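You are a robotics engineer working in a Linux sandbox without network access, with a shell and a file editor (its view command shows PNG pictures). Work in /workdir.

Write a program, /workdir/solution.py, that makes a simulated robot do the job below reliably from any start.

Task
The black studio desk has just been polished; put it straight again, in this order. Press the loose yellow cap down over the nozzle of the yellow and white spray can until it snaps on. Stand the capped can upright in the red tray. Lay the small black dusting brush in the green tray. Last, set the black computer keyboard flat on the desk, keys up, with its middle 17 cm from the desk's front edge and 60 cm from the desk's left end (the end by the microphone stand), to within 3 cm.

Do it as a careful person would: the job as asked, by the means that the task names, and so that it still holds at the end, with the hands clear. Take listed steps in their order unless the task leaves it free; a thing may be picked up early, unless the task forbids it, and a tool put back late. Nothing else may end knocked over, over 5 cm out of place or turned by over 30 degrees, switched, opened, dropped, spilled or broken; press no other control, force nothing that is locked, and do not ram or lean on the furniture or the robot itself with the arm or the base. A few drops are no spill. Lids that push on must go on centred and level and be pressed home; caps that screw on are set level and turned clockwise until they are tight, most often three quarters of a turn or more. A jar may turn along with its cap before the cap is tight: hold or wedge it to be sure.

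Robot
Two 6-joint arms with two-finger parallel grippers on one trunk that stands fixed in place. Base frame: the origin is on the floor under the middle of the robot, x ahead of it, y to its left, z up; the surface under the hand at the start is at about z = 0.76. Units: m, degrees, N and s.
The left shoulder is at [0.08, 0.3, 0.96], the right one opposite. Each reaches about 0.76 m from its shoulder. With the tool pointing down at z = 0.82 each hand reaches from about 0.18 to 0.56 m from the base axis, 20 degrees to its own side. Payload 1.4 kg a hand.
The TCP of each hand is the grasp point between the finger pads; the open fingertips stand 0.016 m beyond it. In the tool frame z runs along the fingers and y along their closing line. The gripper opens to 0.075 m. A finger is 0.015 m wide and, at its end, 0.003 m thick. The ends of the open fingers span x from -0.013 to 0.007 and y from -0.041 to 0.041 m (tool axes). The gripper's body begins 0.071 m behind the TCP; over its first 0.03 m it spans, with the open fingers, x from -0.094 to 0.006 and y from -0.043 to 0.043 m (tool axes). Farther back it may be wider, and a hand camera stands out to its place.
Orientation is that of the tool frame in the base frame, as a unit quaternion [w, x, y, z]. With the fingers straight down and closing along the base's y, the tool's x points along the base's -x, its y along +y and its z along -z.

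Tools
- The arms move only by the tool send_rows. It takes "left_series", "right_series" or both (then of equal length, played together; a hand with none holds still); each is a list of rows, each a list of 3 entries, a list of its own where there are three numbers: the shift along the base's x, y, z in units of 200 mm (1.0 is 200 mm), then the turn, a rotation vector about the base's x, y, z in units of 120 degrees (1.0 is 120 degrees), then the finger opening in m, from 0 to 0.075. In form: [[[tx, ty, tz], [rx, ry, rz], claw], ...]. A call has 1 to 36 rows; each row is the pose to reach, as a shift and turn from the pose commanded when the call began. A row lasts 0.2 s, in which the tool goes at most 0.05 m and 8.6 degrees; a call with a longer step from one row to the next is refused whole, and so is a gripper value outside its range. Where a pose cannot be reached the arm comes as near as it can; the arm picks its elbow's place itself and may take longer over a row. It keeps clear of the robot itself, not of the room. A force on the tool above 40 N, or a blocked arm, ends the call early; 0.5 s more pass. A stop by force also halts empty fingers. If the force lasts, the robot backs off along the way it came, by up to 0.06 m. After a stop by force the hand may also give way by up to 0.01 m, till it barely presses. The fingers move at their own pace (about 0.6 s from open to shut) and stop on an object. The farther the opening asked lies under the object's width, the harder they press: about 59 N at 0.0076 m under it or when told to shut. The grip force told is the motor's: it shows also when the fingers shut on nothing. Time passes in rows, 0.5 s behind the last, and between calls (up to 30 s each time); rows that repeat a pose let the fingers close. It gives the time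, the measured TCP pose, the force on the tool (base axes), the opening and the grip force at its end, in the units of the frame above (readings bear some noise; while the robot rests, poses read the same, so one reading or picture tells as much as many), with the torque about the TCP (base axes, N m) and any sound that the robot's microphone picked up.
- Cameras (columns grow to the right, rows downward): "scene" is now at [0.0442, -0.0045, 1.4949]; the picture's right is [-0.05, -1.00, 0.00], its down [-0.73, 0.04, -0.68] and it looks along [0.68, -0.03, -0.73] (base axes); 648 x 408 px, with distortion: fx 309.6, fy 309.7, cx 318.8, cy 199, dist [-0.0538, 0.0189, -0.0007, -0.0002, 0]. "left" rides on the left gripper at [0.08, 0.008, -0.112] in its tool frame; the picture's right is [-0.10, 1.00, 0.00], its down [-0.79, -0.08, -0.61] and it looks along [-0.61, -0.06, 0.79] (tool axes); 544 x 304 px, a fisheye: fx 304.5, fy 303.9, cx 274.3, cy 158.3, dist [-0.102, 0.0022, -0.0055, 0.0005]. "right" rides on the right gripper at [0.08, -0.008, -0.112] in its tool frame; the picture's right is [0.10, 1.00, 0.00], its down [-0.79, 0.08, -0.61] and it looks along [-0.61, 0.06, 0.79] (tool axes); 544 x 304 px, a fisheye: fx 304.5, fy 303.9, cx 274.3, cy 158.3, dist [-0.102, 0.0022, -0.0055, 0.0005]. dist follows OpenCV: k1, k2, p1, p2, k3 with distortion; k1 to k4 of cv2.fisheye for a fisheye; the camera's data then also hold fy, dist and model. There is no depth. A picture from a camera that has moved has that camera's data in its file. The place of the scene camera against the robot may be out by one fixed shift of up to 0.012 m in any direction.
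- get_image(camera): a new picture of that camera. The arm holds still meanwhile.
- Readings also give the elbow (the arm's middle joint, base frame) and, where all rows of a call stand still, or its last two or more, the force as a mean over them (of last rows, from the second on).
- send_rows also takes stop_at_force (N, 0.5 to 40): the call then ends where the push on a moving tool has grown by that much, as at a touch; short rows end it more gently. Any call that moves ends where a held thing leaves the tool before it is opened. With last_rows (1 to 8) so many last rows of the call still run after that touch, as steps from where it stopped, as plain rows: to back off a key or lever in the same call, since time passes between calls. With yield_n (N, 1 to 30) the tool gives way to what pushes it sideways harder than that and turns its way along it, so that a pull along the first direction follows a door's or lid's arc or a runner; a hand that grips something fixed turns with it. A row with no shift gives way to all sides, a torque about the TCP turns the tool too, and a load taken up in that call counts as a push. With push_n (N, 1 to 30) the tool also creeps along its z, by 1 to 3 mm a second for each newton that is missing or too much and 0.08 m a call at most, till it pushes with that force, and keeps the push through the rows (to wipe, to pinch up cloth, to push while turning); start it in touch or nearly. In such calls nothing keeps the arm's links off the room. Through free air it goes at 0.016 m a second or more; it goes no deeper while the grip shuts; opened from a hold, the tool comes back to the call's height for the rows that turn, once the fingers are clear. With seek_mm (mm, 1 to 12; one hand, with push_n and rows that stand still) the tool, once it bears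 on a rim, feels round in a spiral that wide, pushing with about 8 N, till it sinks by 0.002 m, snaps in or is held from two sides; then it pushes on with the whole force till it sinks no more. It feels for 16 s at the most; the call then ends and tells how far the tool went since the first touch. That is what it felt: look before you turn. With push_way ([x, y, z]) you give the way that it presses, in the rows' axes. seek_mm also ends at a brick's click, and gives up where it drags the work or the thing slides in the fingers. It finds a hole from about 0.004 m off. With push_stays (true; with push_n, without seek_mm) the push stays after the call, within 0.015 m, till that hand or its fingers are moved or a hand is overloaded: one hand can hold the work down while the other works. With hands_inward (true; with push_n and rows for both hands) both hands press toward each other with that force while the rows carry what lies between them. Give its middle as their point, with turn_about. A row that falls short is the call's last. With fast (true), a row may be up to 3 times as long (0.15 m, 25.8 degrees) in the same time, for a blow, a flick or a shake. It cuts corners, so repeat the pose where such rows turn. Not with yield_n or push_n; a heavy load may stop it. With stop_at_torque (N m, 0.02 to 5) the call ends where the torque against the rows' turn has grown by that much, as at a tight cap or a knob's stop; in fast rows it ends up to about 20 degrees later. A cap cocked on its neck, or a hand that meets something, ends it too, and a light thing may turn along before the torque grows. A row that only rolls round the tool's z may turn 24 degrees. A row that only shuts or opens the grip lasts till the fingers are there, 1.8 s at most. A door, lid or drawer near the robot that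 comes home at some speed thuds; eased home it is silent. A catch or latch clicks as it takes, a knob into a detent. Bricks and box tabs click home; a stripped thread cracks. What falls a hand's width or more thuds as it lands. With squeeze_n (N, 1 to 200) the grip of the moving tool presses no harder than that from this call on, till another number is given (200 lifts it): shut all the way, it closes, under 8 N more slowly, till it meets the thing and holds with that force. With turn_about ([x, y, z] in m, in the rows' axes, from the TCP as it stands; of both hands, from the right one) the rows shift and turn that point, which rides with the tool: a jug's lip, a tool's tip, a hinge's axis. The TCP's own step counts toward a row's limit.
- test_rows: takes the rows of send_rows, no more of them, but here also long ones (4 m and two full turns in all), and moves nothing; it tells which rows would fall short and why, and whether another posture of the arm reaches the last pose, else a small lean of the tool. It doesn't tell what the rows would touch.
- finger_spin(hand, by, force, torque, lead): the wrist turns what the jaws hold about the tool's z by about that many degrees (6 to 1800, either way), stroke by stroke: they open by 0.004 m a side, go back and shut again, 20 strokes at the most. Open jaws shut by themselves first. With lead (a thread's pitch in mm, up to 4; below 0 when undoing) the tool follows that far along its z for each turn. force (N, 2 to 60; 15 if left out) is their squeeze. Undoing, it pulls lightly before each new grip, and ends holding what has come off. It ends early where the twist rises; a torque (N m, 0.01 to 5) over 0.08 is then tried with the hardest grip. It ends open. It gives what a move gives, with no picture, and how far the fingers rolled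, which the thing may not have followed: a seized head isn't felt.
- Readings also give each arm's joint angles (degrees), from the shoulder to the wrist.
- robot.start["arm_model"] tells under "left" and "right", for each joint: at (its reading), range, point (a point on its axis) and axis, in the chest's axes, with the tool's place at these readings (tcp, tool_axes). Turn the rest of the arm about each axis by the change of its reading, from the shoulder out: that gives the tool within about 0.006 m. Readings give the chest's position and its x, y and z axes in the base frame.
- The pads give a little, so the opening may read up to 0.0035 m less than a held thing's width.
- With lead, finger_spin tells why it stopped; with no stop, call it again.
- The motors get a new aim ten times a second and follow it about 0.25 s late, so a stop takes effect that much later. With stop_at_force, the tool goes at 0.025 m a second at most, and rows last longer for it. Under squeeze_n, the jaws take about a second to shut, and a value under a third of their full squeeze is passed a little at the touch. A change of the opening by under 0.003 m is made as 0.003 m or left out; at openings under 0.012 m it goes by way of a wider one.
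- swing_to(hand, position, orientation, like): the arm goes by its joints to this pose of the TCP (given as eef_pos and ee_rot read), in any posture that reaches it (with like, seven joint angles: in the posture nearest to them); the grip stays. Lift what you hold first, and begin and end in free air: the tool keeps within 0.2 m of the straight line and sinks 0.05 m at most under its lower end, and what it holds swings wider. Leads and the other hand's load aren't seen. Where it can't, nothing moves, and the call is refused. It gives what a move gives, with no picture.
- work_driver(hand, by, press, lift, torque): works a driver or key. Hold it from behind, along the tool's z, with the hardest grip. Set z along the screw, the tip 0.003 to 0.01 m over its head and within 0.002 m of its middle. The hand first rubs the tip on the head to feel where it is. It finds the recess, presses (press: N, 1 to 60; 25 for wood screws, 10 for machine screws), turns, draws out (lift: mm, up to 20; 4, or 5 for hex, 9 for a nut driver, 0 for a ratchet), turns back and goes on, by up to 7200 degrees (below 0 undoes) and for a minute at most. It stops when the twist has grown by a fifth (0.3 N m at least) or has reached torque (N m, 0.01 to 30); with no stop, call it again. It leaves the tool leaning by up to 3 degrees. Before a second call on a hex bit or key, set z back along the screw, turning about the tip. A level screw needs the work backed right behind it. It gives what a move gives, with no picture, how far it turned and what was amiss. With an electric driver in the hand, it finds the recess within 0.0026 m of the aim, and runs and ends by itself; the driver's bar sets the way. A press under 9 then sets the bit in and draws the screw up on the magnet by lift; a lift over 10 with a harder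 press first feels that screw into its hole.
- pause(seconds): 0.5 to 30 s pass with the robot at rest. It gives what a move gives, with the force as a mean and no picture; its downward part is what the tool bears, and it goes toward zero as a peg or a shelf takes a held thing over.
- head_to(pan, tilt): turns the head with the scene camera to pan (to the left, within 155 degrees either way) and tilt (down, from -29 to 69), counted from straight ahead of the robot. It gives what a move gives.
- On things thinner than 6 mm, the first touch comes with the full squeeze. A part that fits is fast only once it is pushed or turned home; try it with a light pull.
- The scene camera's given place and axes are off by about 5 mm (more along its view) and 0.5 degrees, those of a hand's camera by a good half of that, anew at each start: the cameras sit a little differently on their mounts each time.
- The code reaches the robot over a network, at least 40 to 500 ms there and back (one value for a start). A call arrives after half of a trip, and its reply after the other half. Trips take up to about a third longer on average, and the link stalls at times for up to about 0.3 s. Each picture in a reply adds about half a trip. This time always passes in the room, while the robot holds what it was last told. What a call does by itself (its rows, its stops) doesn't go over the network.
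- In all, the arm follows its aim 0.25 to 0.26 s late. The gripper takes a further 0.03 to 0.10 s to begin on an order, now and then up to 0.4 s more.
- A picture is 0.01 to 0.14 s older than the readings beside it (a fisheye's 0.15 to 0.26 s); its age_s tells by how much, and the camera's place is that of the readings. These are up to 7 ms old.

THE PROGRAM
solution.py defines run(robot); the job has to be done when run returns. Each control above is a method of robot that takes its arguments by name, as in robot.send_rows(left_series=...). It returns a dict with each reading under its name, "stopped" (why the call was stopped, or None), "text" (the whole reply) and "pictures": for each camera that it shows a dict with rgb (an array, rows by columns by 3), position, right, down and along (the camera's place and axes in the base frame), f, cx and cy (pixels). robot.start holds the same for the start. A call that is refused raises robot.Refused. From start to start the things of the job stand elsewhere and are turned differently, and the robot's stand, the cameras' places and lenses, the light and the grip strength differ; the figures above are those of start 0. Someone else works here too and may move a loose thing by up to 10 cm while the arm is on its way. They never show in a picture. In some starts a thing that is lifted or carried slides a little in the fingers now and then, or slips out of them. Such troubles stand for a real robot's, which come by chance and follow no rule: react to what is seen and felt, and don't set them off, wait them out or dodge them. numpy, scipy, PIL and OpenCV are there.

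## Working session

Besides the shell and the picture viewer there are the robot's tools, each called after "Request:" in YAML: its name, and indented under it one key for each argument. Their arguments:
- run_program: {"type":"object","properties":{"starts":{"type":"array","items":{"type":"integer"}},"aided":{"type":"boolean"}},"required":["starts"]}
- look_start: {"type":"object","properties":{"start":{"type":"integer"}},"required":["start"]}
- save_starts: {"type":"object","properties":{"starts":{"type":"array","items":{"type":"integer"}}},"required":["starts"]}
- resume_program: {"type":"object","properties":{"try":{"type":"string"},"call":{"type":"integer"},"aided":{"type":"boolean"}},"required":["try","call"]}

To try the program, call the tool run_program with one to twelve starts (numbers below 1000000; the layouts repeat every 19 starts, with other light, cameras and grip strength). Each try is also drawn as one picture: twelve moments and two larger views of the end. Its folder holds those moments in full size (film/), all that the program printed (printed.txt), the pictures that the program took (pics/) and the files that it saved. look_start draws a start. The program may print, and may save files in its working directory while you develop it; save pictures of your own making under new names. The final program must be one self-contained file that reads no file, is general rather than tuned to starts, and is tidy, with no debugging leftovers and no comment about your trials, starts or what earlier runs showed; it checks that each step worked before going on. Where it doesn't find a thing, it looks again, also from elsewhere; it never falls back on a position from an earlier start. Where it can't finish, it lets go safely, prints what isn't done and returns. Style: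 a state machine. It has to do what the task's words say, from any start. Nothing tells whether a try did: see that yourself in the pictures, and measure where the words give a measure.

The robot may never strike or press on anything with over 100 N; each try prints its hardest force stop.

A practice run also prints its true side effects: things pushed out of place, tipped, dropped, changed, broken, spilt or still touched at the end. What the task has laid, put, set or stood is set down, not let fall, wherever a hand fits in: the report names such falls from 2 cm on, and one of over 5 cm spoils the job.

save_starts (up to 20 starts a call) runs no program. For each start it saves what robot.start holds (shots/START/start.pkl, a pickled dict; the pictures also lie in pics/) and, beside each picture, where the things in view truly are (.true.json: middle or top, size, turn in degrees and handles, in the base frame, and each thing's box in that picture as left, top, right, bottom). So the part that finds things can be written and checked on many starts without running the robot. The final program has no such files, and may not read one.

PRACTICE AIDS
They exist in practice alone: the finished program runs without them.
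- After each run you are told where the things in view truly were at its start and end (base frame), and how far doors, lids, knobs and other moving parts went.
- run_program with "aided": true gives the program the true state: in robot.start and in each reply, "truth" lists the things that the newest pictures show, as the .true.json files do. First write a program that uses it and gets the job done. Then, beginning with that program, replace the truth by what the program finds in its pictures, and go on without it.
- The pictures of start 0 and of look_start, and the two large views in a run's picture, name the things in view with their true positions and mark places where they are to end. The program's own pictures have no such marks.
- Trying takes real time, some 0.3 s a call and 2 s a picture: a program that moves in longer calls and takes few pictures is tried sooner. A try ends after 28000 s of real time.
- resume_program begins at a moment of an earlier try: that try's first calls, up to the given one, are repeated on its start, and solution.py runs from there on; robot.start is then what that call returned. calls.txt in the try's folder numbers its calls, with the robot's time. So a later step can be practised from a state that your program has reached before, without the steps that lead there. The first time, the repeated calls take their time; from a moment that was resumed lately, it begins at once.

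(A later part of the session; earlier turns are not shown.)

```bash
cd /workdir/dev; ls; wc -l p*.py x_*.py; cat build.sh; cat sm.sh show.sh
```

```text
base.py
build.sh
e1.py
e10.py
e2.py
e3.py
e4.py
e5.py
e6.py
e7.py
e8.py
e9.py
ed.py
lib.py
mont.py
mv.py
old_p7c.py
old_p8.py
old_p8b.py
old_p8c.py
p1_geom.py
p2_vision.py
p3_shapes.py
p4_find.py
p5_body.py
p6_room.py
p7_arm.py
p8_job.py
rp.py
show.sh
sm.sh
t1.py
t10.py
t11.py
t12.py
t13.py
t14.py
t15.py
t16.py
t17.py
t18.py
t19.py
t2.py
t20.py
t21.py
t22.py
t23.py
t24.py
t3.py
t30.py
t31.py
t32.py
t33.py
t34.py
t35.py
t36.py
t37.py
t4.py
t40.py
t41.py
t42.py
t43.py
t44.py
t45.py
t46.py
t47.py
t48.py
t49.py
t5.py
t50.py
t51.py
t52.py
t53.py
t54.py
t55.py
t56.py
t57.py
t58.py
t59.py
t6.py
t60.py
t61.py
t62.py
t7.py
t8.py
t9.py
x_arm.py
x_dbg.py
x_kb.py
x_log.py
x_tmp.py
  165 p1_geom.py
  307 p2_vision.py
  218 p3_shapes.py
   60 p4_find.py
   37 p5_body.py
   82 p6_room.py
  272 p7_arm.py
  708 p8_job.py
   53 x_arm.py
   28 x_dbg.py
    7 x_kb.py
   28 x_log.py
    2 x_tmp.py
 1967 total
#!/bin/bash
cd /workdir/dev; cat p1_geom.py p2_vision.py p3_shapes.py p4_find.py p5_body.py p6_room.py p7_arm.py "$@" > ../solution.py; python -m py_compile ../solution.py
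#!/bin/bash
# sm.sh STARTS... : short summary
for s in "$@"; do d=$(ls -d /workdir/runs/*_start$s | tail -1); python - $d <<'P'
import sys,re
t=open(sys.argv[1]+'/log.txt').read().split('\n'); out=[]
for i,l in enumerate(t):
    if l.startswith('=='): out.append(l.split()[1].replace('survey','.').replace('shift_keyboard','kb'))
    elif l.startswith('!!'): out.append('<'+l[3:].split(': ',1)[-1]+'>')
    elif '**' in l:
        m=re.search(r'F \[.*?(-[\d.]+) *\] ft \[.*, (.*?)\]',t[i+1]) if i+1<len(t) else None
        out.append('**'+re.sub(r'\s+',' ',l.replace('**','').strip())[:70]+(f' F{m.group(1)} ft{m.group(2)}' if m else ''))
print(sys.argv[1][14:],' '.join(out))
P
done
#!/bin/bash
# show.sh START [grep pattern] : newest run of that start
d=$(ls -d /workdir/runs/*_start$1 | tail -1); echo $d
sed 's/  */ /g; s/\[ /[/g; s/ \]/]/g; s/\. / /g; s/\.\]/]/g' $d/log.txt | grep -v '^\.\.\.\.' | grep -E "${2:-.}" | cut -c1-${3:-260}
```

```bash
cd /workdir/dev; cat p8_job.py
```

```text
# ---------------------------------------------------------------- the job

KEYBOARD_GOAL = np.array([0.17, -0.60, 0.0])  # in the desk's frame
KEYBOARD_WITHIN = (0.018, 0.025)  # at first, and when more pushes do not better it
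TOWARD_TRAYS, TOWARD_CORNER = (-10, 55), (38, 52)  # the head's pan and tilt
SQUEEZE, PRESSING_SQUEEZE = 25, 45  # N
MOST_PRESS, MOST_PUSH = 38, 20  # N
MOST_STRAIN = 21  # degrees
PRESS_RADIUS = 0.45  # farther from its base than this, the arm gives way before it presses hard enough
BRUSH_OPENING = 0.048
TIP_HEIGHT = 0.005  # of the fingertips above the desk when they push
RUN_UP = 0.022  # from where they begin to the keyboard
CAN_WEIGHT = 2.0  # N, roughly
SHAPES = {"can": Can(), "capped can": CappedCan(), "cap": Cap(), "brush": Brush(), "keyboard": Keyboard(),
          "red tray": Tray(0.092, 0.072, "red"), "green tray": Tray(0.112, 0.072, "green"), "desk": Desk()}

Stroke = collections.namedtuple("Stroke", "start way length slope")


class Hold:
    """What the right hand holds: its pose in the tool's frame, its width, and where it stood before."""

    def __init__(self, name, pose, width, taken_from):
        self.name, self.pose, self.width, self.taken_from = name, pose, width, taken_from
        self.setbacks = 0


class Job:
    """A state machine: each state is a method that does one step, checks it and names the next.
    A step that fails leads by way of `back_off` to `survey`, which sees what is left to do."""

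    def __init__(self, robot):
        self.link = Link(robot)
        self.right, self.left = Arm(self.link, "right"), Arm(self.link, "left")
        self.head = Head(self.link, (self.right, self.left))
        self.room = Room()
        self.hold = None
        self.chosen, self.failed = [], []
        self.press_radius, self.tip_trim, self.keyboard_is_heavy = PRESS_RADIUS, 0.0, False
        self.visits = collections.Counter()
        self.undone = ["cap not pressed on", "can not in the red tray", "brush not in the green tray",
                       "keyboard not in its place"]

    def run(self):
        state = "clear_view"
        while state != "end":
            self.visits[state] += 1
            if self.visits[state] > {"survey": 40, "back_off": 20, "shift_keyboard": 12}.get(state, 8):
                state = "give_up"
            self.chosen = []
            try:
                state = getattr(self, state)()
            except Trouble as trouble:
                print(f"{state}: {trouble}")
                self.failed += self.chosen
                state = "end" if state == "give_up" else "back_off"
        print("Not done: " + "; ".join(self.undone) if self.undone else "The desk is put straight.")

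    # ------------------------------------------------------------ looking

    @property
    def held(self):
        return self.hold.name if self.hold else None

    def look(self):
        """Updates the room, the right hand's error and the pose of what it holds from new pictures."""
        arm, room = self.right, self.room
        scene, hand = views = self.head.view(TOWARD_TRAYS), arm.view()
        if self.held == "cap":
            room["cap"].shape = Cap(arm.width - 0.0003)
        if self.hold:
            room[self.held].pose = hand.pose @ self.hold.pose
        if not arm.usual_error:
            room.line_up(hand)
        room.refine(views, room.small, self.held, loose=0.0015 if arm.usual_error else 0.02)
        if arm.usual_error or sum(room[name].in_sight(hand) * room[name].support(hand) for name in room.small) > 0.4:
            arm.learn(hand)
            self.head.learn(scene)
        if self.hold and room.shows(self.held, views):
            self.hold.pose = hand.pose.inv() @ room[self.held].pose
        return views

    def see(self, *names):
        """Makes sure that these things, and what is held, are in place, and that no other has gone."""
        if self.hold and not self.holds():
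            raise Trouble(f"the {self.held} has slipped out")
        views = self.look()
        if self.hold and self.room[self.held].shape.is_round:
            names += (self.held,)
        for name in self.room.small:
            if self.room.lacks(name, views) or (name in names and not self.room.shows(name, views)):
                raise Trouble(f"the {name} is not where it should be")

    def find_desk(self):
        """Finds the desk's corner and the keyboard, and measures them in one picture."""
        room = self.room
        for direction in (TOWARD_CORNER, (48, 48), (28, 55)):
            view = self.head.view(direction)
            if not room.find("desk", SHAPES["desk"], [view], on_desk(0.32, 0.85), (0.17, 0.22), 4.0):
                continue
            middle = room["desk"].pose @ Pose([0.17, -0.55, 0])
            found = room.find("keyboard", SHAPES["keyboard"], [view], middle, (0.18, 0.3), 50.0)
            room.refine([view], ["desk", "keyboard"][:1 + found], loose=0.02)
            if found:
                return

    def tie_corner_view(self):
        """Fits the view of the desk's corner to the small things, whose places the hand has seen."""
        view = self.head.view(TOWARD_CORNER)
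        self.room.line_up(view)
        self.room.refine([view], self.room.small, loose=0.0005)
        self.head.learn(view)

    def find_things(self, views):
        """Searches for the small things that are not yet known; returns whether all are."""
        room = self.room
        area = room["desk"].pose @ Pose([0.18, -1.03, 0]), (0.165, 0.32)
        if "can" not in room:
            room.find("can", SHAPES["capped can"], views, *area)
            if "can" not in room or self.cap_likeness(views) < 0.8:
                room.find("can", SHAPES["can"], views, *area)
        wanted = ["cap", "red tray", "green tray", "brush"][self.cap_is_on():]
        for name in wanted:
            if name == "brush" and name not in room and "green tray" in room:
                room.find(name, SHAPES[name], views, room["green tray"].pose.shifted(Tray.floor * UP), 0.024, 32.0)
            if name not in room:
                room.find(name, SHAPES[name], views, *area)
        if self.held != "can" and self.spare_in("red tray", "can") > -0.008:
            room["can"].pose.p[2] = DESK_Z + Tray.floor
        return all(name in room for name in ["can"] + wanted)

    def cap_likeness(self, views):
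        top = self.room["can"].pose.p + Can.seat * UP
        return max(search(view, SHAPES["cap"], view.free, top, 0.009, []).merit for view in views)

    def cap_is_on(self):
        return "can" in self.room and isinstance(self.room["can"].shape, CappedCan)

    def spare_in(self, tray, name):
        """How far a thing keeps inside a tray's walls; negative if it is not inside."""
        if tray not in self.room or name not in self.room:
            return -1.0
        tray, thing = self.room[tray], self.room[name]
        solid = thing.shape.solid
        return tray.shape.spare(tray.pose.local(thing.pose.apply(solid[solid[:, 2] < 0.01])))

    def keyboard_off(self):
        """The way from the keyboard's middle to its place."""
        return (self.room["desk"].pose.apply(KEYBOARD_GOAL) - self.room["keyboard"].pose.p) * [1, 1, 0]

    # ------------------------------------------------------------ planning and moving

    def clearance(self, arm, pose, ignore=(), opening=None, over_desk=True):
        """How far the hand, and what it holds, keep from other things at this pose."""
        points = hand_skin(max(arm.claw, round(arm.width, 2)) if opening is None else opening)
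        if self.hold and arm is self.right:
            points, ignore = np.vstack([points, self.hold.pose.apply(self.room[self.held].shape.skin)]), (self.held, *ignore)
        points = np.vstack([pose.apply(points), arm.wrist(pose).apply(WRIST_SKIN)])
        return min(self.room.clearance(points, ignore), points[:, 2].min() - DESK_Z + 0.01 if over_desk else 1.0)

    def route(self, arm, goal, high=False, margin=0.02):
        """A way from the hand's aim to the goal that keeps clear of everything, or None."""
        start, level_only = arm.aim, self.held and arm is self.right
        ends = [(pose.p, self.clearance(arm, pose)) for pose in (start, goal)]
        higher = max(start.p[2], goal.p[2])
        ways = [] if high else [(0, 0)] + [(higher + rise, drawn_in) for rise in (0, 0.03, 0.07) for drawn_in in (0, 0.09)]
        for z, drawn_in in ways + [(1.01, 0), (1.03, 0.1), (1.05, 0.3), (0.97, 0), (0.93, 0), (0.89, 0)]:
            a, b = (arm.raised(pose, z, drawn_in) if z else pose for pose in (start, goal))
            across = line(a, b, 0.03) if level_only else arm.sweep(a, b)
            if across is None:
                continue
            path = [pose for leg, far in ((line(start, a, 0.03), a is not start), (across, True), (line(b, goal, 0.03), b is not goal))
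                    if far for pose in leg]
            if all(self.clearance(arm, pose) > min(margin, *(c + 0.2 * np.linalg.norm(pose.p - p) for p, c in ends)) - 0.002
                   and arm.slack(pose) > 0 for pose in path):
                return path
        return None

    def go_to_best(self, arm, options, what, high=False):
        """Options are (cost, poses). Travels to the first pose of the cheapest one that can be
        reached and followed, and returns that option. What has gone wrong before comes last."""
        def rank(option):
            return sum(np.linalg.norm(option[1][0].minus(pose) * [1, 1, 1, 0.1, 0.1, 0.1]) < 0.015
                       for pose in self.failed), option[0]

        for option in sorted(options, key=rank)[:20]:
            path = self.route(arm, option[1][0], high)
            if path and arm.can_follow(path + option[1][1:]):
                self.chosen = [option[1][0]]
                arm.follow(path)
                return option
        raise Trouble(f"no clear way to {what}")

    def step_clear(self, arm):
        """A short step to where the hand has most room."""
        least, options = min(self.clearance(arm, arm.aim), 0.01) - 0.003, []
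        for way, rise in itertools.product(range(0, 360, 45), (0.2, 1.0)):
            path = line(arm.aim, arm.aim.shifted(0.04 * unit(level(way) + rise * UP)), 0.012)
            room = np.array([self.clearance(arm, pose) for pose in path])
            if room.min() > least and arm.slack(path[-1]) > 0:
                options.append((-(room / np.arange(1, len(path) + 1)).sum(), path))
        for _, path in sorted(options, key=lambda option: option[0]):
            if arm.can_follow(path):
                arm.follow(path)
                return

    def park(self, arm):
        """Takes a hand over everything to its own side, out of the scene camera's way."""
        if arm is self.left:
            goals = [arm.polar(90, 0.26, 1.0)]
        elif self.hold:
            z = DESK_Z + 0.27 - self.room[self.held].shape.height
            goals = [self.carrying(arm.polar(bearing, radius, z).p, bearing)
                     for radius in (0.3, 0.36, 0.42) for bearing in (-30, -45, -60)]
        else:
            goals = [arm.polar(-30, 0.3, 1.0)]
        for _ in range(4):
            if min(np.linalg.norm(goal.p - arm.pose.p) for goal in goals) < 0.03:
                return
            try:
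                self.go_to_best(arm, [(0, [goal]) for goal in goals if arm.slack(goal) > 2], "the side", high=True)
            except Trouble:
                self.step_clear(arm)
        raise Trouble("no clear way to the side")

    def carrying(self, p, yaw):
        """The tool's pose that puts the held thing, level, at this place."""
        return Pose(p, about_z(yaw)) @ self.hold.pose.inv()

    def close_on(self, name, width):
        """Shuts the right hand on a thing, which then lies midway between the fingers."""
        arm = self.right
        arm.grip(0.0, 7, squeeze_n=SQUEEZE)
        if abs(arm.width - width) > 0.007:
            raise Trouble(f"the fingers did not shut on the {name}")
        thing, tool = self.room[name], arm.pose
        place = Pose(thing.pose.p, about_z(heading(np.cross(tool.R[:, 1], UP))))
        self.hold = Hold(name, tool.inv() @ place, arm.width, place)
        self.hold.pose.p[1] -= self.hold.pose.apply((thing.shape.height - 0.015) * UP)[1]

    def holds(self):
        return self.hold is not None and abs(self.right.width - self.hold.width) < 0.008

    def set_down(self, place):
        """Lowers the held thing till the place bears it; returns how far above the place it stays."""
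        arm, goal = self.right, self.carrying(place.p, place.yaw)
        arm.move(goal.shifted(0.002 * UP), 0.006, free=False)
        arm.move(goal.shifted(-0.002 * UP), 0.004, force=-3 * UP, free=False)
        return arm.pose.p[2] - goal.p[2]

    def release(self, opening=OPEN):
        """Opens the right hand and draws it off along its fingers."""
        arm = self.right
        if self.hold:
            rest = arm.pose @ self.hold.pose
            self.room[self.held].pose, self.hold = Pose(rest.p, about_z(rest.yaw)), None
        arm.move(arm.pose, force=(0, 0, 0), free=False)
        arm.grip(opening, 4)
        ways = [arm.aim @ Pose([0, 0, -back]) for back in (0.06, 0.05, 0.04, 0.03)]
        away = next((pose for pose in ways if arm.slack(pose) > 0), arm.raised(arm.aim, arm.aim.p[2] + 0.05))
        arm.move(away, 0.015)

    # ------------------------------------------------------------ states

    def clear_view(self):
        for arm in (self.right, self.left):
            arm.move(arm.polar(0, 0.3, 0.96))
        return "survey"

    def survey(self):
        """With the arms aside, finds everything afresh and picks the first step that is left."""
        room, arm = self.room, self.right
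        self.park(self.right)
        self.park(self.left)
        room.things = {self.held: Thing(room[self.held].shape, arm.pose @ self.hold.pose)} if self.hold else {}
        self.find_desk()
        view = self.head.view(TOWARD_TRAYS)
        complete = self.find_things([view])
        room.refine([view], [name for name in room.small if name != self.held], loose=0.02)
        if self.hold:
            return {"cap": "bring_cap", "can": "stand_can" if self.cap_is_on() else "put_down", "brush": "lay_brush"}[self.held]
        if arm.usual_error and TOWARD_CORNER not in self.head.errors:
            self.tie_corner_view()
            self.find_desk()
        for bearing in (28, 5, 48):
            if complete and arm.usual_error:
                break
            arm.grip(OPEN, 1)
            self.go_to_best(arm, [(0, [arm.polar(bearing, 0.28, 1.02, 12)])], "a look at the desk")
            complete = self.find_things(self.look())
        self.link.heard_snap = self.link.heard_snap and (self.cap_is_on() or "can" not in room)
        within = KEYBOARD_WITHIN[self.visits["shift_keyboard"] > 4]
        steps = [("take_cap", "cap not pressed on", self.link.heard_snap),
                 ("take_can", "can not in the red tray", self.spare_in("red tray", "can") > -0.008),
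< truncated lines 297-435 >
...) > 0.009 or arm.missed[2] > 0.014:
                    break
                arm.bear_on(-UP)
            pressed, leaning = arm.force, arm.drift - drift
            for share in (0.6, 0.3, 0.0):
                arm.drift = drift + share * leaning
                arm.move(rest.shifted(-0.002 * UP), force=share * pressed, free=False)
        arm.drift = drift
        if not self.link.heard_snap:
            self.press_radius = max(self.press_radius - 0.04, 0.37)
            arm.grip(0.0, 3, squeeze_n=SQUEEZE)
            arm.move(arm.pose.shifted(0.02 * UP), 0.006)
            self.see("can")
            arm.move(self.over_can(Can.height + 0.014, (arm.pose @ self.hold.pose).yaw), 0.01)
            return "bring_cap"
        self.see("can")
        place = Pose(room["can"].pose.p, about_z(room.things.pop("cap").pose.yaw))
        room.things["can"] = Thing(SHAPES["capped can"], place)
        self.hold = Hold("can", arm.pose.inv() @ place, arm.width, place)
        return "lift_can"

    def take_can(self):
        return "lift_can" if self.take("can", self.grasps_by_cap("can"), OPEN, 2 * Cap.radius) else "survey"

    def lift_can(self):
        """Lifts the can by its cap, which proves the cap fast."""
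        arm, place = self.right, self.hold.taken_from
        arm.settle(self.carrying(place.p + 0.014 * UP, place.yaw), 0.004, 0.004, force=CAN_WEIGHT * UP)
        self.see()
        if self.room["can"].pose.p[2] < DESK_Z + 0.005:
            self.link.heard_snap = False
            self.set_down(place.shifted(self.room["can"].pose.p - place.p))
            self.release()
            return "survey"
        arm.move(self.carrying(place.p + 0.045 * UP, place.yaw), 0.012)
        return "stand_can"

    def stand_can(self):
        bearing = self.right.bearing(self.room["red tray"].pose.p)
        return self.put_in("red tray", [bearing + off for off in (15, 25, 5, 35, -5, -15)], OPEN)

    def put_in(self, tray, yaws, opening):
        """Carries the held thing over a tray, centres it there by sight, and sets it down."""
        arm, room, name = self.right, self.room, self.held
        planned, options = room[tray].pose, []
        for cost, yaw in enumerate(yaws):
            poses = [self.carrying(planned.p + height * UP, yaw) for height in (0.045, Tray.floor)]
            if min(arm.slack(pose) for pose in poses) > 0 and min(self.clearance(arm, pose, (tray,)) for pose in poses) > 0.004:
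                options.append((cost, poses, yaw - planned.yaw))
        *_, turned = self.go_to_best(arm, options, f"the {tray}")

        def place(height, along):
            yaw = planned.yaw + wrap(room[tray].pose.yaw - planned.yaw, 180) + turned
            return Pose(room[tray].pose.p + height * UP + along * level(yaw), about_z(yaw))

        for along in (0.0, -0.005, 0.005):
            for _ in range(4):
                self.see(tray)
                goal = place(Tray.height + 0.007, along)
                if np.linalg.norm((room[name].pose.p - goal.p) * [1, 1, 0.3]) < 0.0025 and room[name].pose.tilt < 3:
                    break
                arm.settle(self.carrying(goal.p, goal.yaw), 0.002)
            goal = place(0.018, along)
            arm.settle(self.carrying(goal.p, goal.yaw), 0.002, 0.006)
            if self.set_down(place(Tray.floor, along)) < 0.005:
                self.release(opening)
                return "survey"
            arm.move(arm.pose.shifted(0.022 * UP), 0.008, force=(0, 0, 0))
        raise Trouble(f"the {name} does not go down into the {tray}")

    def brush_grasps(self):
        arm, brush, tray = self.right, self.room["brush"].pose, self.room["green tray"].pose
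        options = []
        for pitch in (0, 10, 20, 30, 40):
            if arm.slack(Pose(tray.p + 0.08 * UP, tool_axes(wrap(tray.yaw, 180), pitch))) < 3:
                continue
            for yaw, roll, along in itertools.product((brush.yaw, brush.yaw + 180), (0, -12, 12, -20, 20), (0, -0.015, -0.03)):
                grasp = Pose(brush.p + (Brush.height - 0.007) * UP + along * level(yaw),
                             turn(np.radians(roll) * level(yaw)) @ tool_axes(yaw, pitch))
                poses = [grasp @ Pose(back) for back in ([0.025, 0, -0.055], [0, 0, -0.03], [0, 0, 0])] + [grasp.shifted(0.05 * UP)]
                room = min(self.clearance(arm, pose, ("brush",), BRUSH_OPENING) for pose in poses)
                if room > 0.004 and min(arm.slack(pose) for pose in poses[::2]) > 4:
                    options.append((0.4 * abs(pitch - 28) + abs(roll) - 400 * along + 1500 * max(0.022 - room, 0)
                                    + 0.05 * abs(wrap(yaw - arm.bearing(brush.p))), poses))
        return options

    def take_brush(self):
        if not self.take("brush", self.brush_grasps(), BRUSH_OPENING, Brush.width):
            return "survey"
        self.lift(0.045)
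        return "lay_brush"

    def lay_brush(self):
        return self.put_in("green tray", [wrap(self.room["green tray"].pose.yaw, 180)], BRUSH_OPENING)

    def strokes(self, side, length):
        """Ways for the shut left fingertips to push the keyboard along `side` of its own frame."""
        arm, keyboard = self.left, self.room["keyboard"]
        way, across = keyboard.pose.R @ side, keyboard.pose.R @ np.cross(UP, side)
        half, breadth = abs(keyboard.shape.high @ side), abs(keyboard.shape.high @ np.cross(UP, side))
        askew = np.radians(wrap(keyboard.pose.yaw - self.room["desk"].pose.yaw, 180))
        points, options, aims = hand_skin(0.0), [], []
        for facing, back, lean in itertools.product(range(0, 360, 30), (25, 15, 6, -4, -14), range(-40, 41, 10)):
            axes = turn(np.radians(lean) * way) @ turn(-np.radians(back) * across) @ tool_axes(heading(way) + facing)
            ahead, height = points @ axes.T @ way, points @ axes[2]
            tip = height.min()
            height = height - tip
            front = ahead[height < 0.004].max()
            overhang = np.degrees(np.arctan2(ahead - front, height)[(height > 0.004) & (height < 0.04)].max())
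            if overhang < 22 and (points @ axes[2])[points[:, 2] < -0.06].min() - tip > 0.035:
                aims.append((max(overhang + 5, 0) + 0.1 * abs(lean) + 0.1 * abs(back), axes, front, tip, overhang))
        shares = (0.65, 0.8) if self.keyboard_is_heavy and breadth > half else (0, 0.15, 0.35, 0.65)
        for offset in np.unique(np.outer((-breadth, breadth), shares)):
            rate = -offset / (0.04 + half ** 2 + offset ** 2)
            run = length if abs(askew + rate * length) < 0.2 or not offset else max(np.sign(rate) * 0.2 - askew, 0, key=abs) / rate
            for cost, axes, front, tip, overhang in sorted(aims, key=lambda aim: aim[0]) if run > 0.3 * length else ():
                start = Pose(keyboard.pose.p - (half + front + RUN_UP) * way + offset * across + (TIP_HEIGHT - tip) * UP, axes)
                poses = [start.shifted(0.06 * UP), start, start.shifted((run + 0.045) * way)]
                if all(arm.slack(pose) > 4 for pose in poses) and min(self.clearance(arm, p, ("keyboard",), 0.0) for p in poses) > 0.008:
                    options.append((cost + 2 * abs(np.degrees(askew + rate * run)) + 20 * (1 - run / length), poses,
                                    Stroke(start, way, run, 0.12 if overhang > 3 else 0.08)))
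                    if sum(abs((option[2].start.p - start.p) @ across) < 0.004 for option in options) >= 3:
                        break
        return options

    def next_strokes(self):
        """Strokes along the keyboard's length while that is needed and possible, else across it."""
        off = self.keyboard_off() @ self.room["keyboard"].pose.R
        for axis in (1, 0):
            options = self.strokes(np.sign(off[axis]) * np.eye(3)[axis], abs(off[axis])) if abs(off[axis]) > 0.011 else []
            if options:
                return options
        return []

    def reach_keyboard(self):
        """Brings the left fingertips over the start of a stroke; returns the stroke, or None if
        the keyboard is no longer where it was."""
        arm, room = self.left, self.room
        planned = room["keyboard"].pose
        *_, stroke = self.go_to_best(arm, self.next_strokes(), "the keyboard")
        arm.settle(stroke.start.shifted(0.045 * UP), 0.004)
        view = self.head.view(TOWARD_CORNER)
        there = search(view, SHAPES["keyboard"], view.free, planned.p, 0.008, [planned.yaw])
        if there.in_sight < 0.4 and there.likeness > 0.6:  # the arm hides it
            return stroke
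        room.find("keyboard", SHAPES["keyboard"], [view], planned, 0.12, 40.0)
        room.refine([view], ["keyboard"], loose=0.02)
        moved = room["keyboard"].pose.apply(planned.local(stroke.start.p)) - stroke.start.p
        return stroke if np.linalg.norm(moved) < 0.01 else None

    def feel_desk(self, touching):
        """Lowers the left fingertips lightly onto the desk; returns how far above this pose they meet it."""
        arm = self.left
        arm.settle(touching.shifted(0.012 * UP), 0.003, 0.012)
        for depth in (-0.003, 0.001, 0.005, 0.009):
            arm.move(touching.shifted(-depth * UP), 0.004, force=-3 * UP, free=False)
            if arm.read("ft_force")[2] > 10:
                break
        above, arm.aim = arm.pose.p[2] - touching.p[2], arm.pose
        arm.move(touching.shifted(0.012 * UP), force=(0, 0, 0))
        return above if abs(above) < 0.008 else 0.0

    def shift_keyboard(self):
        """One straight push, along the keyboard's length or across it. Where it begins in front
        of the desk, so that its height cannot be felt, the fingertips come in on a slant."""
        arm = self.left
        arm.grip(0.0, 3, squeeze_n=20)
        stroke = self.reach_keyboard()
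        if stroke is None:
            return "survey"
        if self.room["desk"].pose.local(stroke.start.apply([0, 0, 0.016]))[0] > 0.012:
            above, slant = self.feel_desk(stroke.start.shifted(-TIP_HEIGHT * UP)), 0.0
        else:
            above, slant = self.tip_trim, 0.006
        start = stroke.start.shifted(above * UP)
        arm.settle(start.shifted(slant * UP), 0.0015, 0.012)
        self.push(stroke._replace(start=start), slant)
        return "survey"

    def push(self, stroke, slant):
        arm, (start, way, length, slope) = self.left, stroke
        pushing, drift = unit(way - slope * UP), arm.drift
        force, touched, gone, gained = 0.0, None, 0.0, 0.0
        try:
            for _ in range(60):
                left = 1.0 if touched is None else length - (gone - touched)
                if left < 0.005:
                    return
                stride = 0.007 if touched is None else 0.012 if gained > 0.003 else 0.004
                ahead = gone + min(stride, 0.003 + 0.6 * left)
                lifted = slant * max(1 - ahead / RUN_UP, 0.0)
                arm.move(start.shifted(ahead * way + lifted * UP), 0.007, force=force * pushing, free=False)
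                gained = (arm.pose.p - start.p) @ way - gone
                gone += gained
                self.check_push(force, touched is None and gone > RUN_UP + 0.023)
                force = max(force + 0.7 * arm.bear_on(pushing, sticks=True), force + 1.0 if gained < 0.001 else 0.0)
                if touched is None and force > 2.2:
                    touched = gone
        finally:
            arm.drift, arm.force, arm.aim = drift, np.zeros(3), start.shifted(gone * way)
            back = arm.aim.shifted(-0.018 * way + 0.004 * UP)
            arm.follow(line(arm.aim, back, 0.012) + line(back, back.shifted(0.05 * UP)))

    def check_push(self, force, missed):
        """Ends a push that goes wrong, and sets the next one up otherwise."""
        arm = self.left
        if missed or arm.missed[2] < -0.007 or arm.read("ft_force")[2] > 18:
            self.tip_trim = max(self.tip_trim - 0.002, -0.002)
            raise Trouble("the fingertips ride over the keyboard's edge")
        if force > MOST_PUSH or arm.strain > MOST_STRAIN or arm.missed[2] > 0.006:
            self.tip_trim, self.keyboard_is_heavy = min(self.tip_trim + 0.002, 0.004), True
            raise Trouble("the keyboard does not give way")

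    def back_off(self):
        """Brings the right hand clear of what it was at, with what it still holds."""
        arm = self.right
        if self.held == "cap" and self.link.heard_snap:
            self.release()
        if self.holds():
            self.hold.setbacks += 1
            arm.move(arm.raised(arm.pose, min(arm.pose.p[2] + 0.04, 1.02)), 0.012, force=np.maximum(arm.force, 0))
            return "survey" if self.hold.setbacks < 3 else "put_down" if self.hold.setbacks < 6 else "give_up"
        if self.hold or arm.claw < 0.04:
            self.room.things.pop(self.held, None)
            self.hold = None
            self.release()
        return "survey"

    def free_spots(self):
        """Places on the desk for the held thing, as options. A bare can goes where it is best capped."""
        arm, room, options = self.right, self.room, []
        here = (arm.pose @ self.hold.pose).p
        for spot in room["desk"].pose.apply(lattice(np.arange(0.06, 0.25, 0.02), np.arange(-1.16, -0.8, 0.02), 0)):
            poses = [self.carrying(spot + height * UP, arm.bearing(spot)) for height in (0.025, 0.0)]
            clear = self.clearance(arm, poses[1], opening=OPEN, over_desk=False)
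            if clear > 0.012 and arm.slack(poses[1] @ Pose([0, 0, -0.05])) > 0:
                cost = np.hypot(*(spot - here)[:2]) + 5 * max(0.035 - clear, 0)
                if self.held == "can" and "cap" in room:
                    cost += 10 * self.hindrance(spot, 0.03) + 1.5 * max(0.34 - np.hypot(*(spot - arm.base)[:2]), 0)
                options.append((cost, poses, Pose(spot, about_z(arm.bearing(spot)))))
        return options

    def put_down(self):
        """Sets the held thing down on a free spot of the desk."""
        arm = self.right
        *_, place = self.go_to_best(arm, self.free_spots(), "a free spot")
        if self.hold.setbacks < 3:
            self.see()
        arm.settle(self.carrying(place.p + 0.014 * UP, place.yaw), 0.004, 0.008)
        if self.set_down(place) > 0.008:
            raise Trouble(f"the {self.held} does not come down on the desk")
        self.release()
        return "survey"

    def finish(self):
        self.park(self.right)
        return "end"

    def give_up(self):
        """Lets go of what is held, on a free spot or else right below, and clears the hands away."""
        if self.holds():
            with contextlib.suppress(Trouble):
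                self.put_down()
        if self.holds():
            below = self.right.pose @ self.hold.pose
            self.set_down(on_desk(*below.p[:2], below.yaw))
            self.release()
        self.park(self.right)
        self.park(self.left)
        return "end"


def run(robot):
    Job(robot).run()
```

```bash
cd /workdir/dev; sed -n 295,437p p8_job.py
```

```text
        steps = [("take_cap", "cap not pressed on", self.link.heard_snap),
                 ("take_can", "can not in the red tray", self.spare_in("red tray", "can") > -0.008),
                 ("take_brush", "brush not in the green tray", self.spare_in("green tray", "brush") > -0.004),
                 ("shift_keyboard", "keyboard not in its place",
                  "keyboard" in room and np.linalg.norm(self.keyboard_off()) < within)]
        self.undone = [text for _, text, done in steps if not done]
        return next((state for state, _, done in steps if not done), "finish")

    def round_grasps(self, name, height, pitches, later=()):
        """Ways to take a round thing at this height, at pitches that also reach the later places."""
        arm, point, options = self.right, self.room[name].pose.p + height * UP, []
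        for pitch in pitches:
            slack = min([arm.slack(Pose(p + 0.02 * level(arm.bearing(p)), tool_axes(arm.bearing(p), pitch)))
                         for p in later], default=20)
            for off in range(-70, 71, 10) if slack > 4 else ():
                grasp = Pose(point, tool_axes(arm.bearing(point) + off, pitch))
                poses = [grasp @ Pose([0, 0, -back]) for back in (0.065, 0.03, 0.0)] + [grasp.shifted(0.045 * UP)]
                room = min(self.clearance(arm, pose, (name,), OPEN) for pose in poses)
                if room > 0.004 and min(arm.slack(pose) for pose in poses[::2]) > 4:
                    options.append((pitch + 0.15 * abs(off) + 2 * max(8 - slack, 0) + 1500 * max(0.025 - room, 0), poses))
        return options

    def grasps_by_cap(self, name):
        later = [self.room["red tray"].pose.p + 0.245 * UP, self.room["can"].pose.p + 0.245 * UP]
        return self.round_grasps(name, self.room[name].shape.height - 0.022, range(20, 51, 5), later)

    def approach(self, name, poses):
        """From the first of the poses, brings the open hand to the third, following the thing as
        the hand's camera shows it. Returns False if it is not about where it was planned for."""
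        arm, planned = self.right, self.room[name].pose
        for pose in poses[1:3]:
            self.see(name)
            now = self.room[name].pose
            turned = 0.0 if self.room[name].shape.is_round else wrap(now.yaw - planned.yaw, 180)
            if np.linalg.norm(now.p - planned.p) > 0.015 or abs(turned) > 10:
                return False
            goal = Pose(now.p, about_z(turned)) @ pose.shifted(-planned.p)
            aside = goal @ Pose([0, 0, goal.local(arm.aim.p)[2]])
            if np.linalg.norm(aside.p - arm.pose.p) > 0.004:
                arm.move(aside)
            arm.settle(goal, 0.0025, 0.012)
        self.see(name)
        return np.linalg.norm(self.room[name].pose.p - now.p) < 0.006

    def take(self, name, grasps, opening, width):
        """Grips a thing by the best of the grasps. Returns False if it has been moved meanwhile."""
        arm = self.right
        arm.grip(opening, 2)
        _, poses = self.go_to_best(arm, grasps, f"the {name}")
        try:
            arrived = self.approach(name, poses)
        except Trouble:
            arm.move(poses[0])
            raise
        if not arrived:
            arm.move(poses[0])
            return False
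        self.close_on(name, width)
        return True

    def lift(self, height):
        self.right.move(self.right.aim.shifted(height * UP), 0.012)
        self.see()

    def hindrance(self, spot, margin=0.0):
        """By how far a can on this spot is too far out for pressing, or in the way to the cap."""
        arm, cap = self.right, self.room["cap"].pose.p
        aside = off_segment(spot, cap, cap - 0.2 * level(arm.bearing(cap)))
        radius = np.hypot(*(spot - arm.base)[:2])
        return max(radius + margin - self.press_radius, 0) + max(0.11 + margin / 2 - aside, 0)

    def fetch_can(self):
        """Takes the bare can by its body, to stand it where the cap can be pressed on."""
        if not self.take("can", self.round_grasps("can", 0.142, (40, 45, 50, 55, 60)), OPEN, 2 * Can.radius):
            return "survey"
        self.lift(0.025)
        return "put_down"

    def take_cap(self):
        room, on_can = self.room, self.cap_is_on()
        if on_can:
            place = room["can"].pose
            room.things.update(can=Thing(SHAPES["can"], place), cap=Thing(SHAPES["cap"], place.shifted(Can.seat * UP)))
        elif self.hindrance(room["can"].pose.p) > 0 and self.visits["fetch_can"] < 4:
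            return "fetch_can"
        if not self.take("cap", self.grasps_by_cap("cap"), OPEN, 2 * Cap.radius):
            return "survey"
        if on_can:
            return "seat_cap"
        self.lift(0.04)
        return "bring_cap"

    def over_can(self, height, yaw):
        return self.carrying(self.room["can"].pose.p + height * UP, yaw)

    def bring_cap(self):
        """Brings the cap over the can and down over its nozzle."""
        arm, room, hover = self.right, self.room, Can.height + 0.014
        planned, options = room["can"].pose.p, []
        if np.hypot(*(planned - arm.base)[:2]) > self.press_radius + 0.03 and self.visits["fetch_can"] < 4:
            return "put_down"
        for off in range(-30, 31, 10):
            yaw = arm.bearing(planned) + off
            poses = [self.over_can(height, yaw) for height in (hover, Can.seat)]
            poses.insert(0, poses[0].shifted(-0.06 * level(yaw)))
            if min(arm.slack(pose) for pose in poses) > 0 and min(self.clearance(arm, pose, ("can",)) for pose in poses) > 0.008:
                options.append((abs(off), poses, yaw))
        *_, yaw = self.go_to_best(arm, options, "the can")
        self.see("can")
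        arm.settle(self.over_can(hover, yaw), 0.003)
        self.see("can")
        arm.settle(self.over_can(Can.seat + 0.016, yaw), 0.002, 0.008)
        return "seat_cap"

    def seat_cap(self):
        """Sets the cap, centred and level, on the can's shoulder."""
        arm, room = self.right, self.room
        yaw = (arm.pose @ self.hold.pose).yaw
        for _ in range(4):
            self.see("can")
            miss = room["cap"].pose.p - room["can"].pose.p - Can.seat * UP
            if self.link.heard_snap or (np.hypot(*miss[:2]) < 0.003 and miss[2] < 0.005 and room["cap"].pose.tilt < 4):
                return "press_cap"
            if np.hypot(*miss[:2]) > 0.012:
                raise Trouble("the can is not under the cap")
            if miss[2] < 0.01:
                arm.move(arm.pose.shifted(0.012 * UP), 0.006, force=(0, 0, 0))
                self.see("can")
            arm.settle(self.over_can(Can.seat + 0.01, yaw), 0.0012)
            arm.move(self.over_can(Can.seat, yaw), 0.005, force=-2 * UP, free=False)
        raise Trouble("the cap does not sit squarely on the can")

    def press_cap(self):
        """Presses straight down, harder step by step, till the cap is heard to snap."""
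        arm, room = self.right, self.room
        arm.grip(0.0, 3, squeeze_n=PRESSING_SQUEEZE)
        rest, drift = Pose(arm.pose.p, arm.aim.R), arm.drift
        with contextlib.suppress(Trouble):
            for force in range(4, MOST_PRESS + 1, 2):
                arm.move(rest, force=-force * UP, free=False)
                if self.link.heard_snap or np.hypot(*arm.missed[:2]) > 0.009 or arm.missed[2] > 0.014:
                    break
                arm.bear_on(-UP)
```

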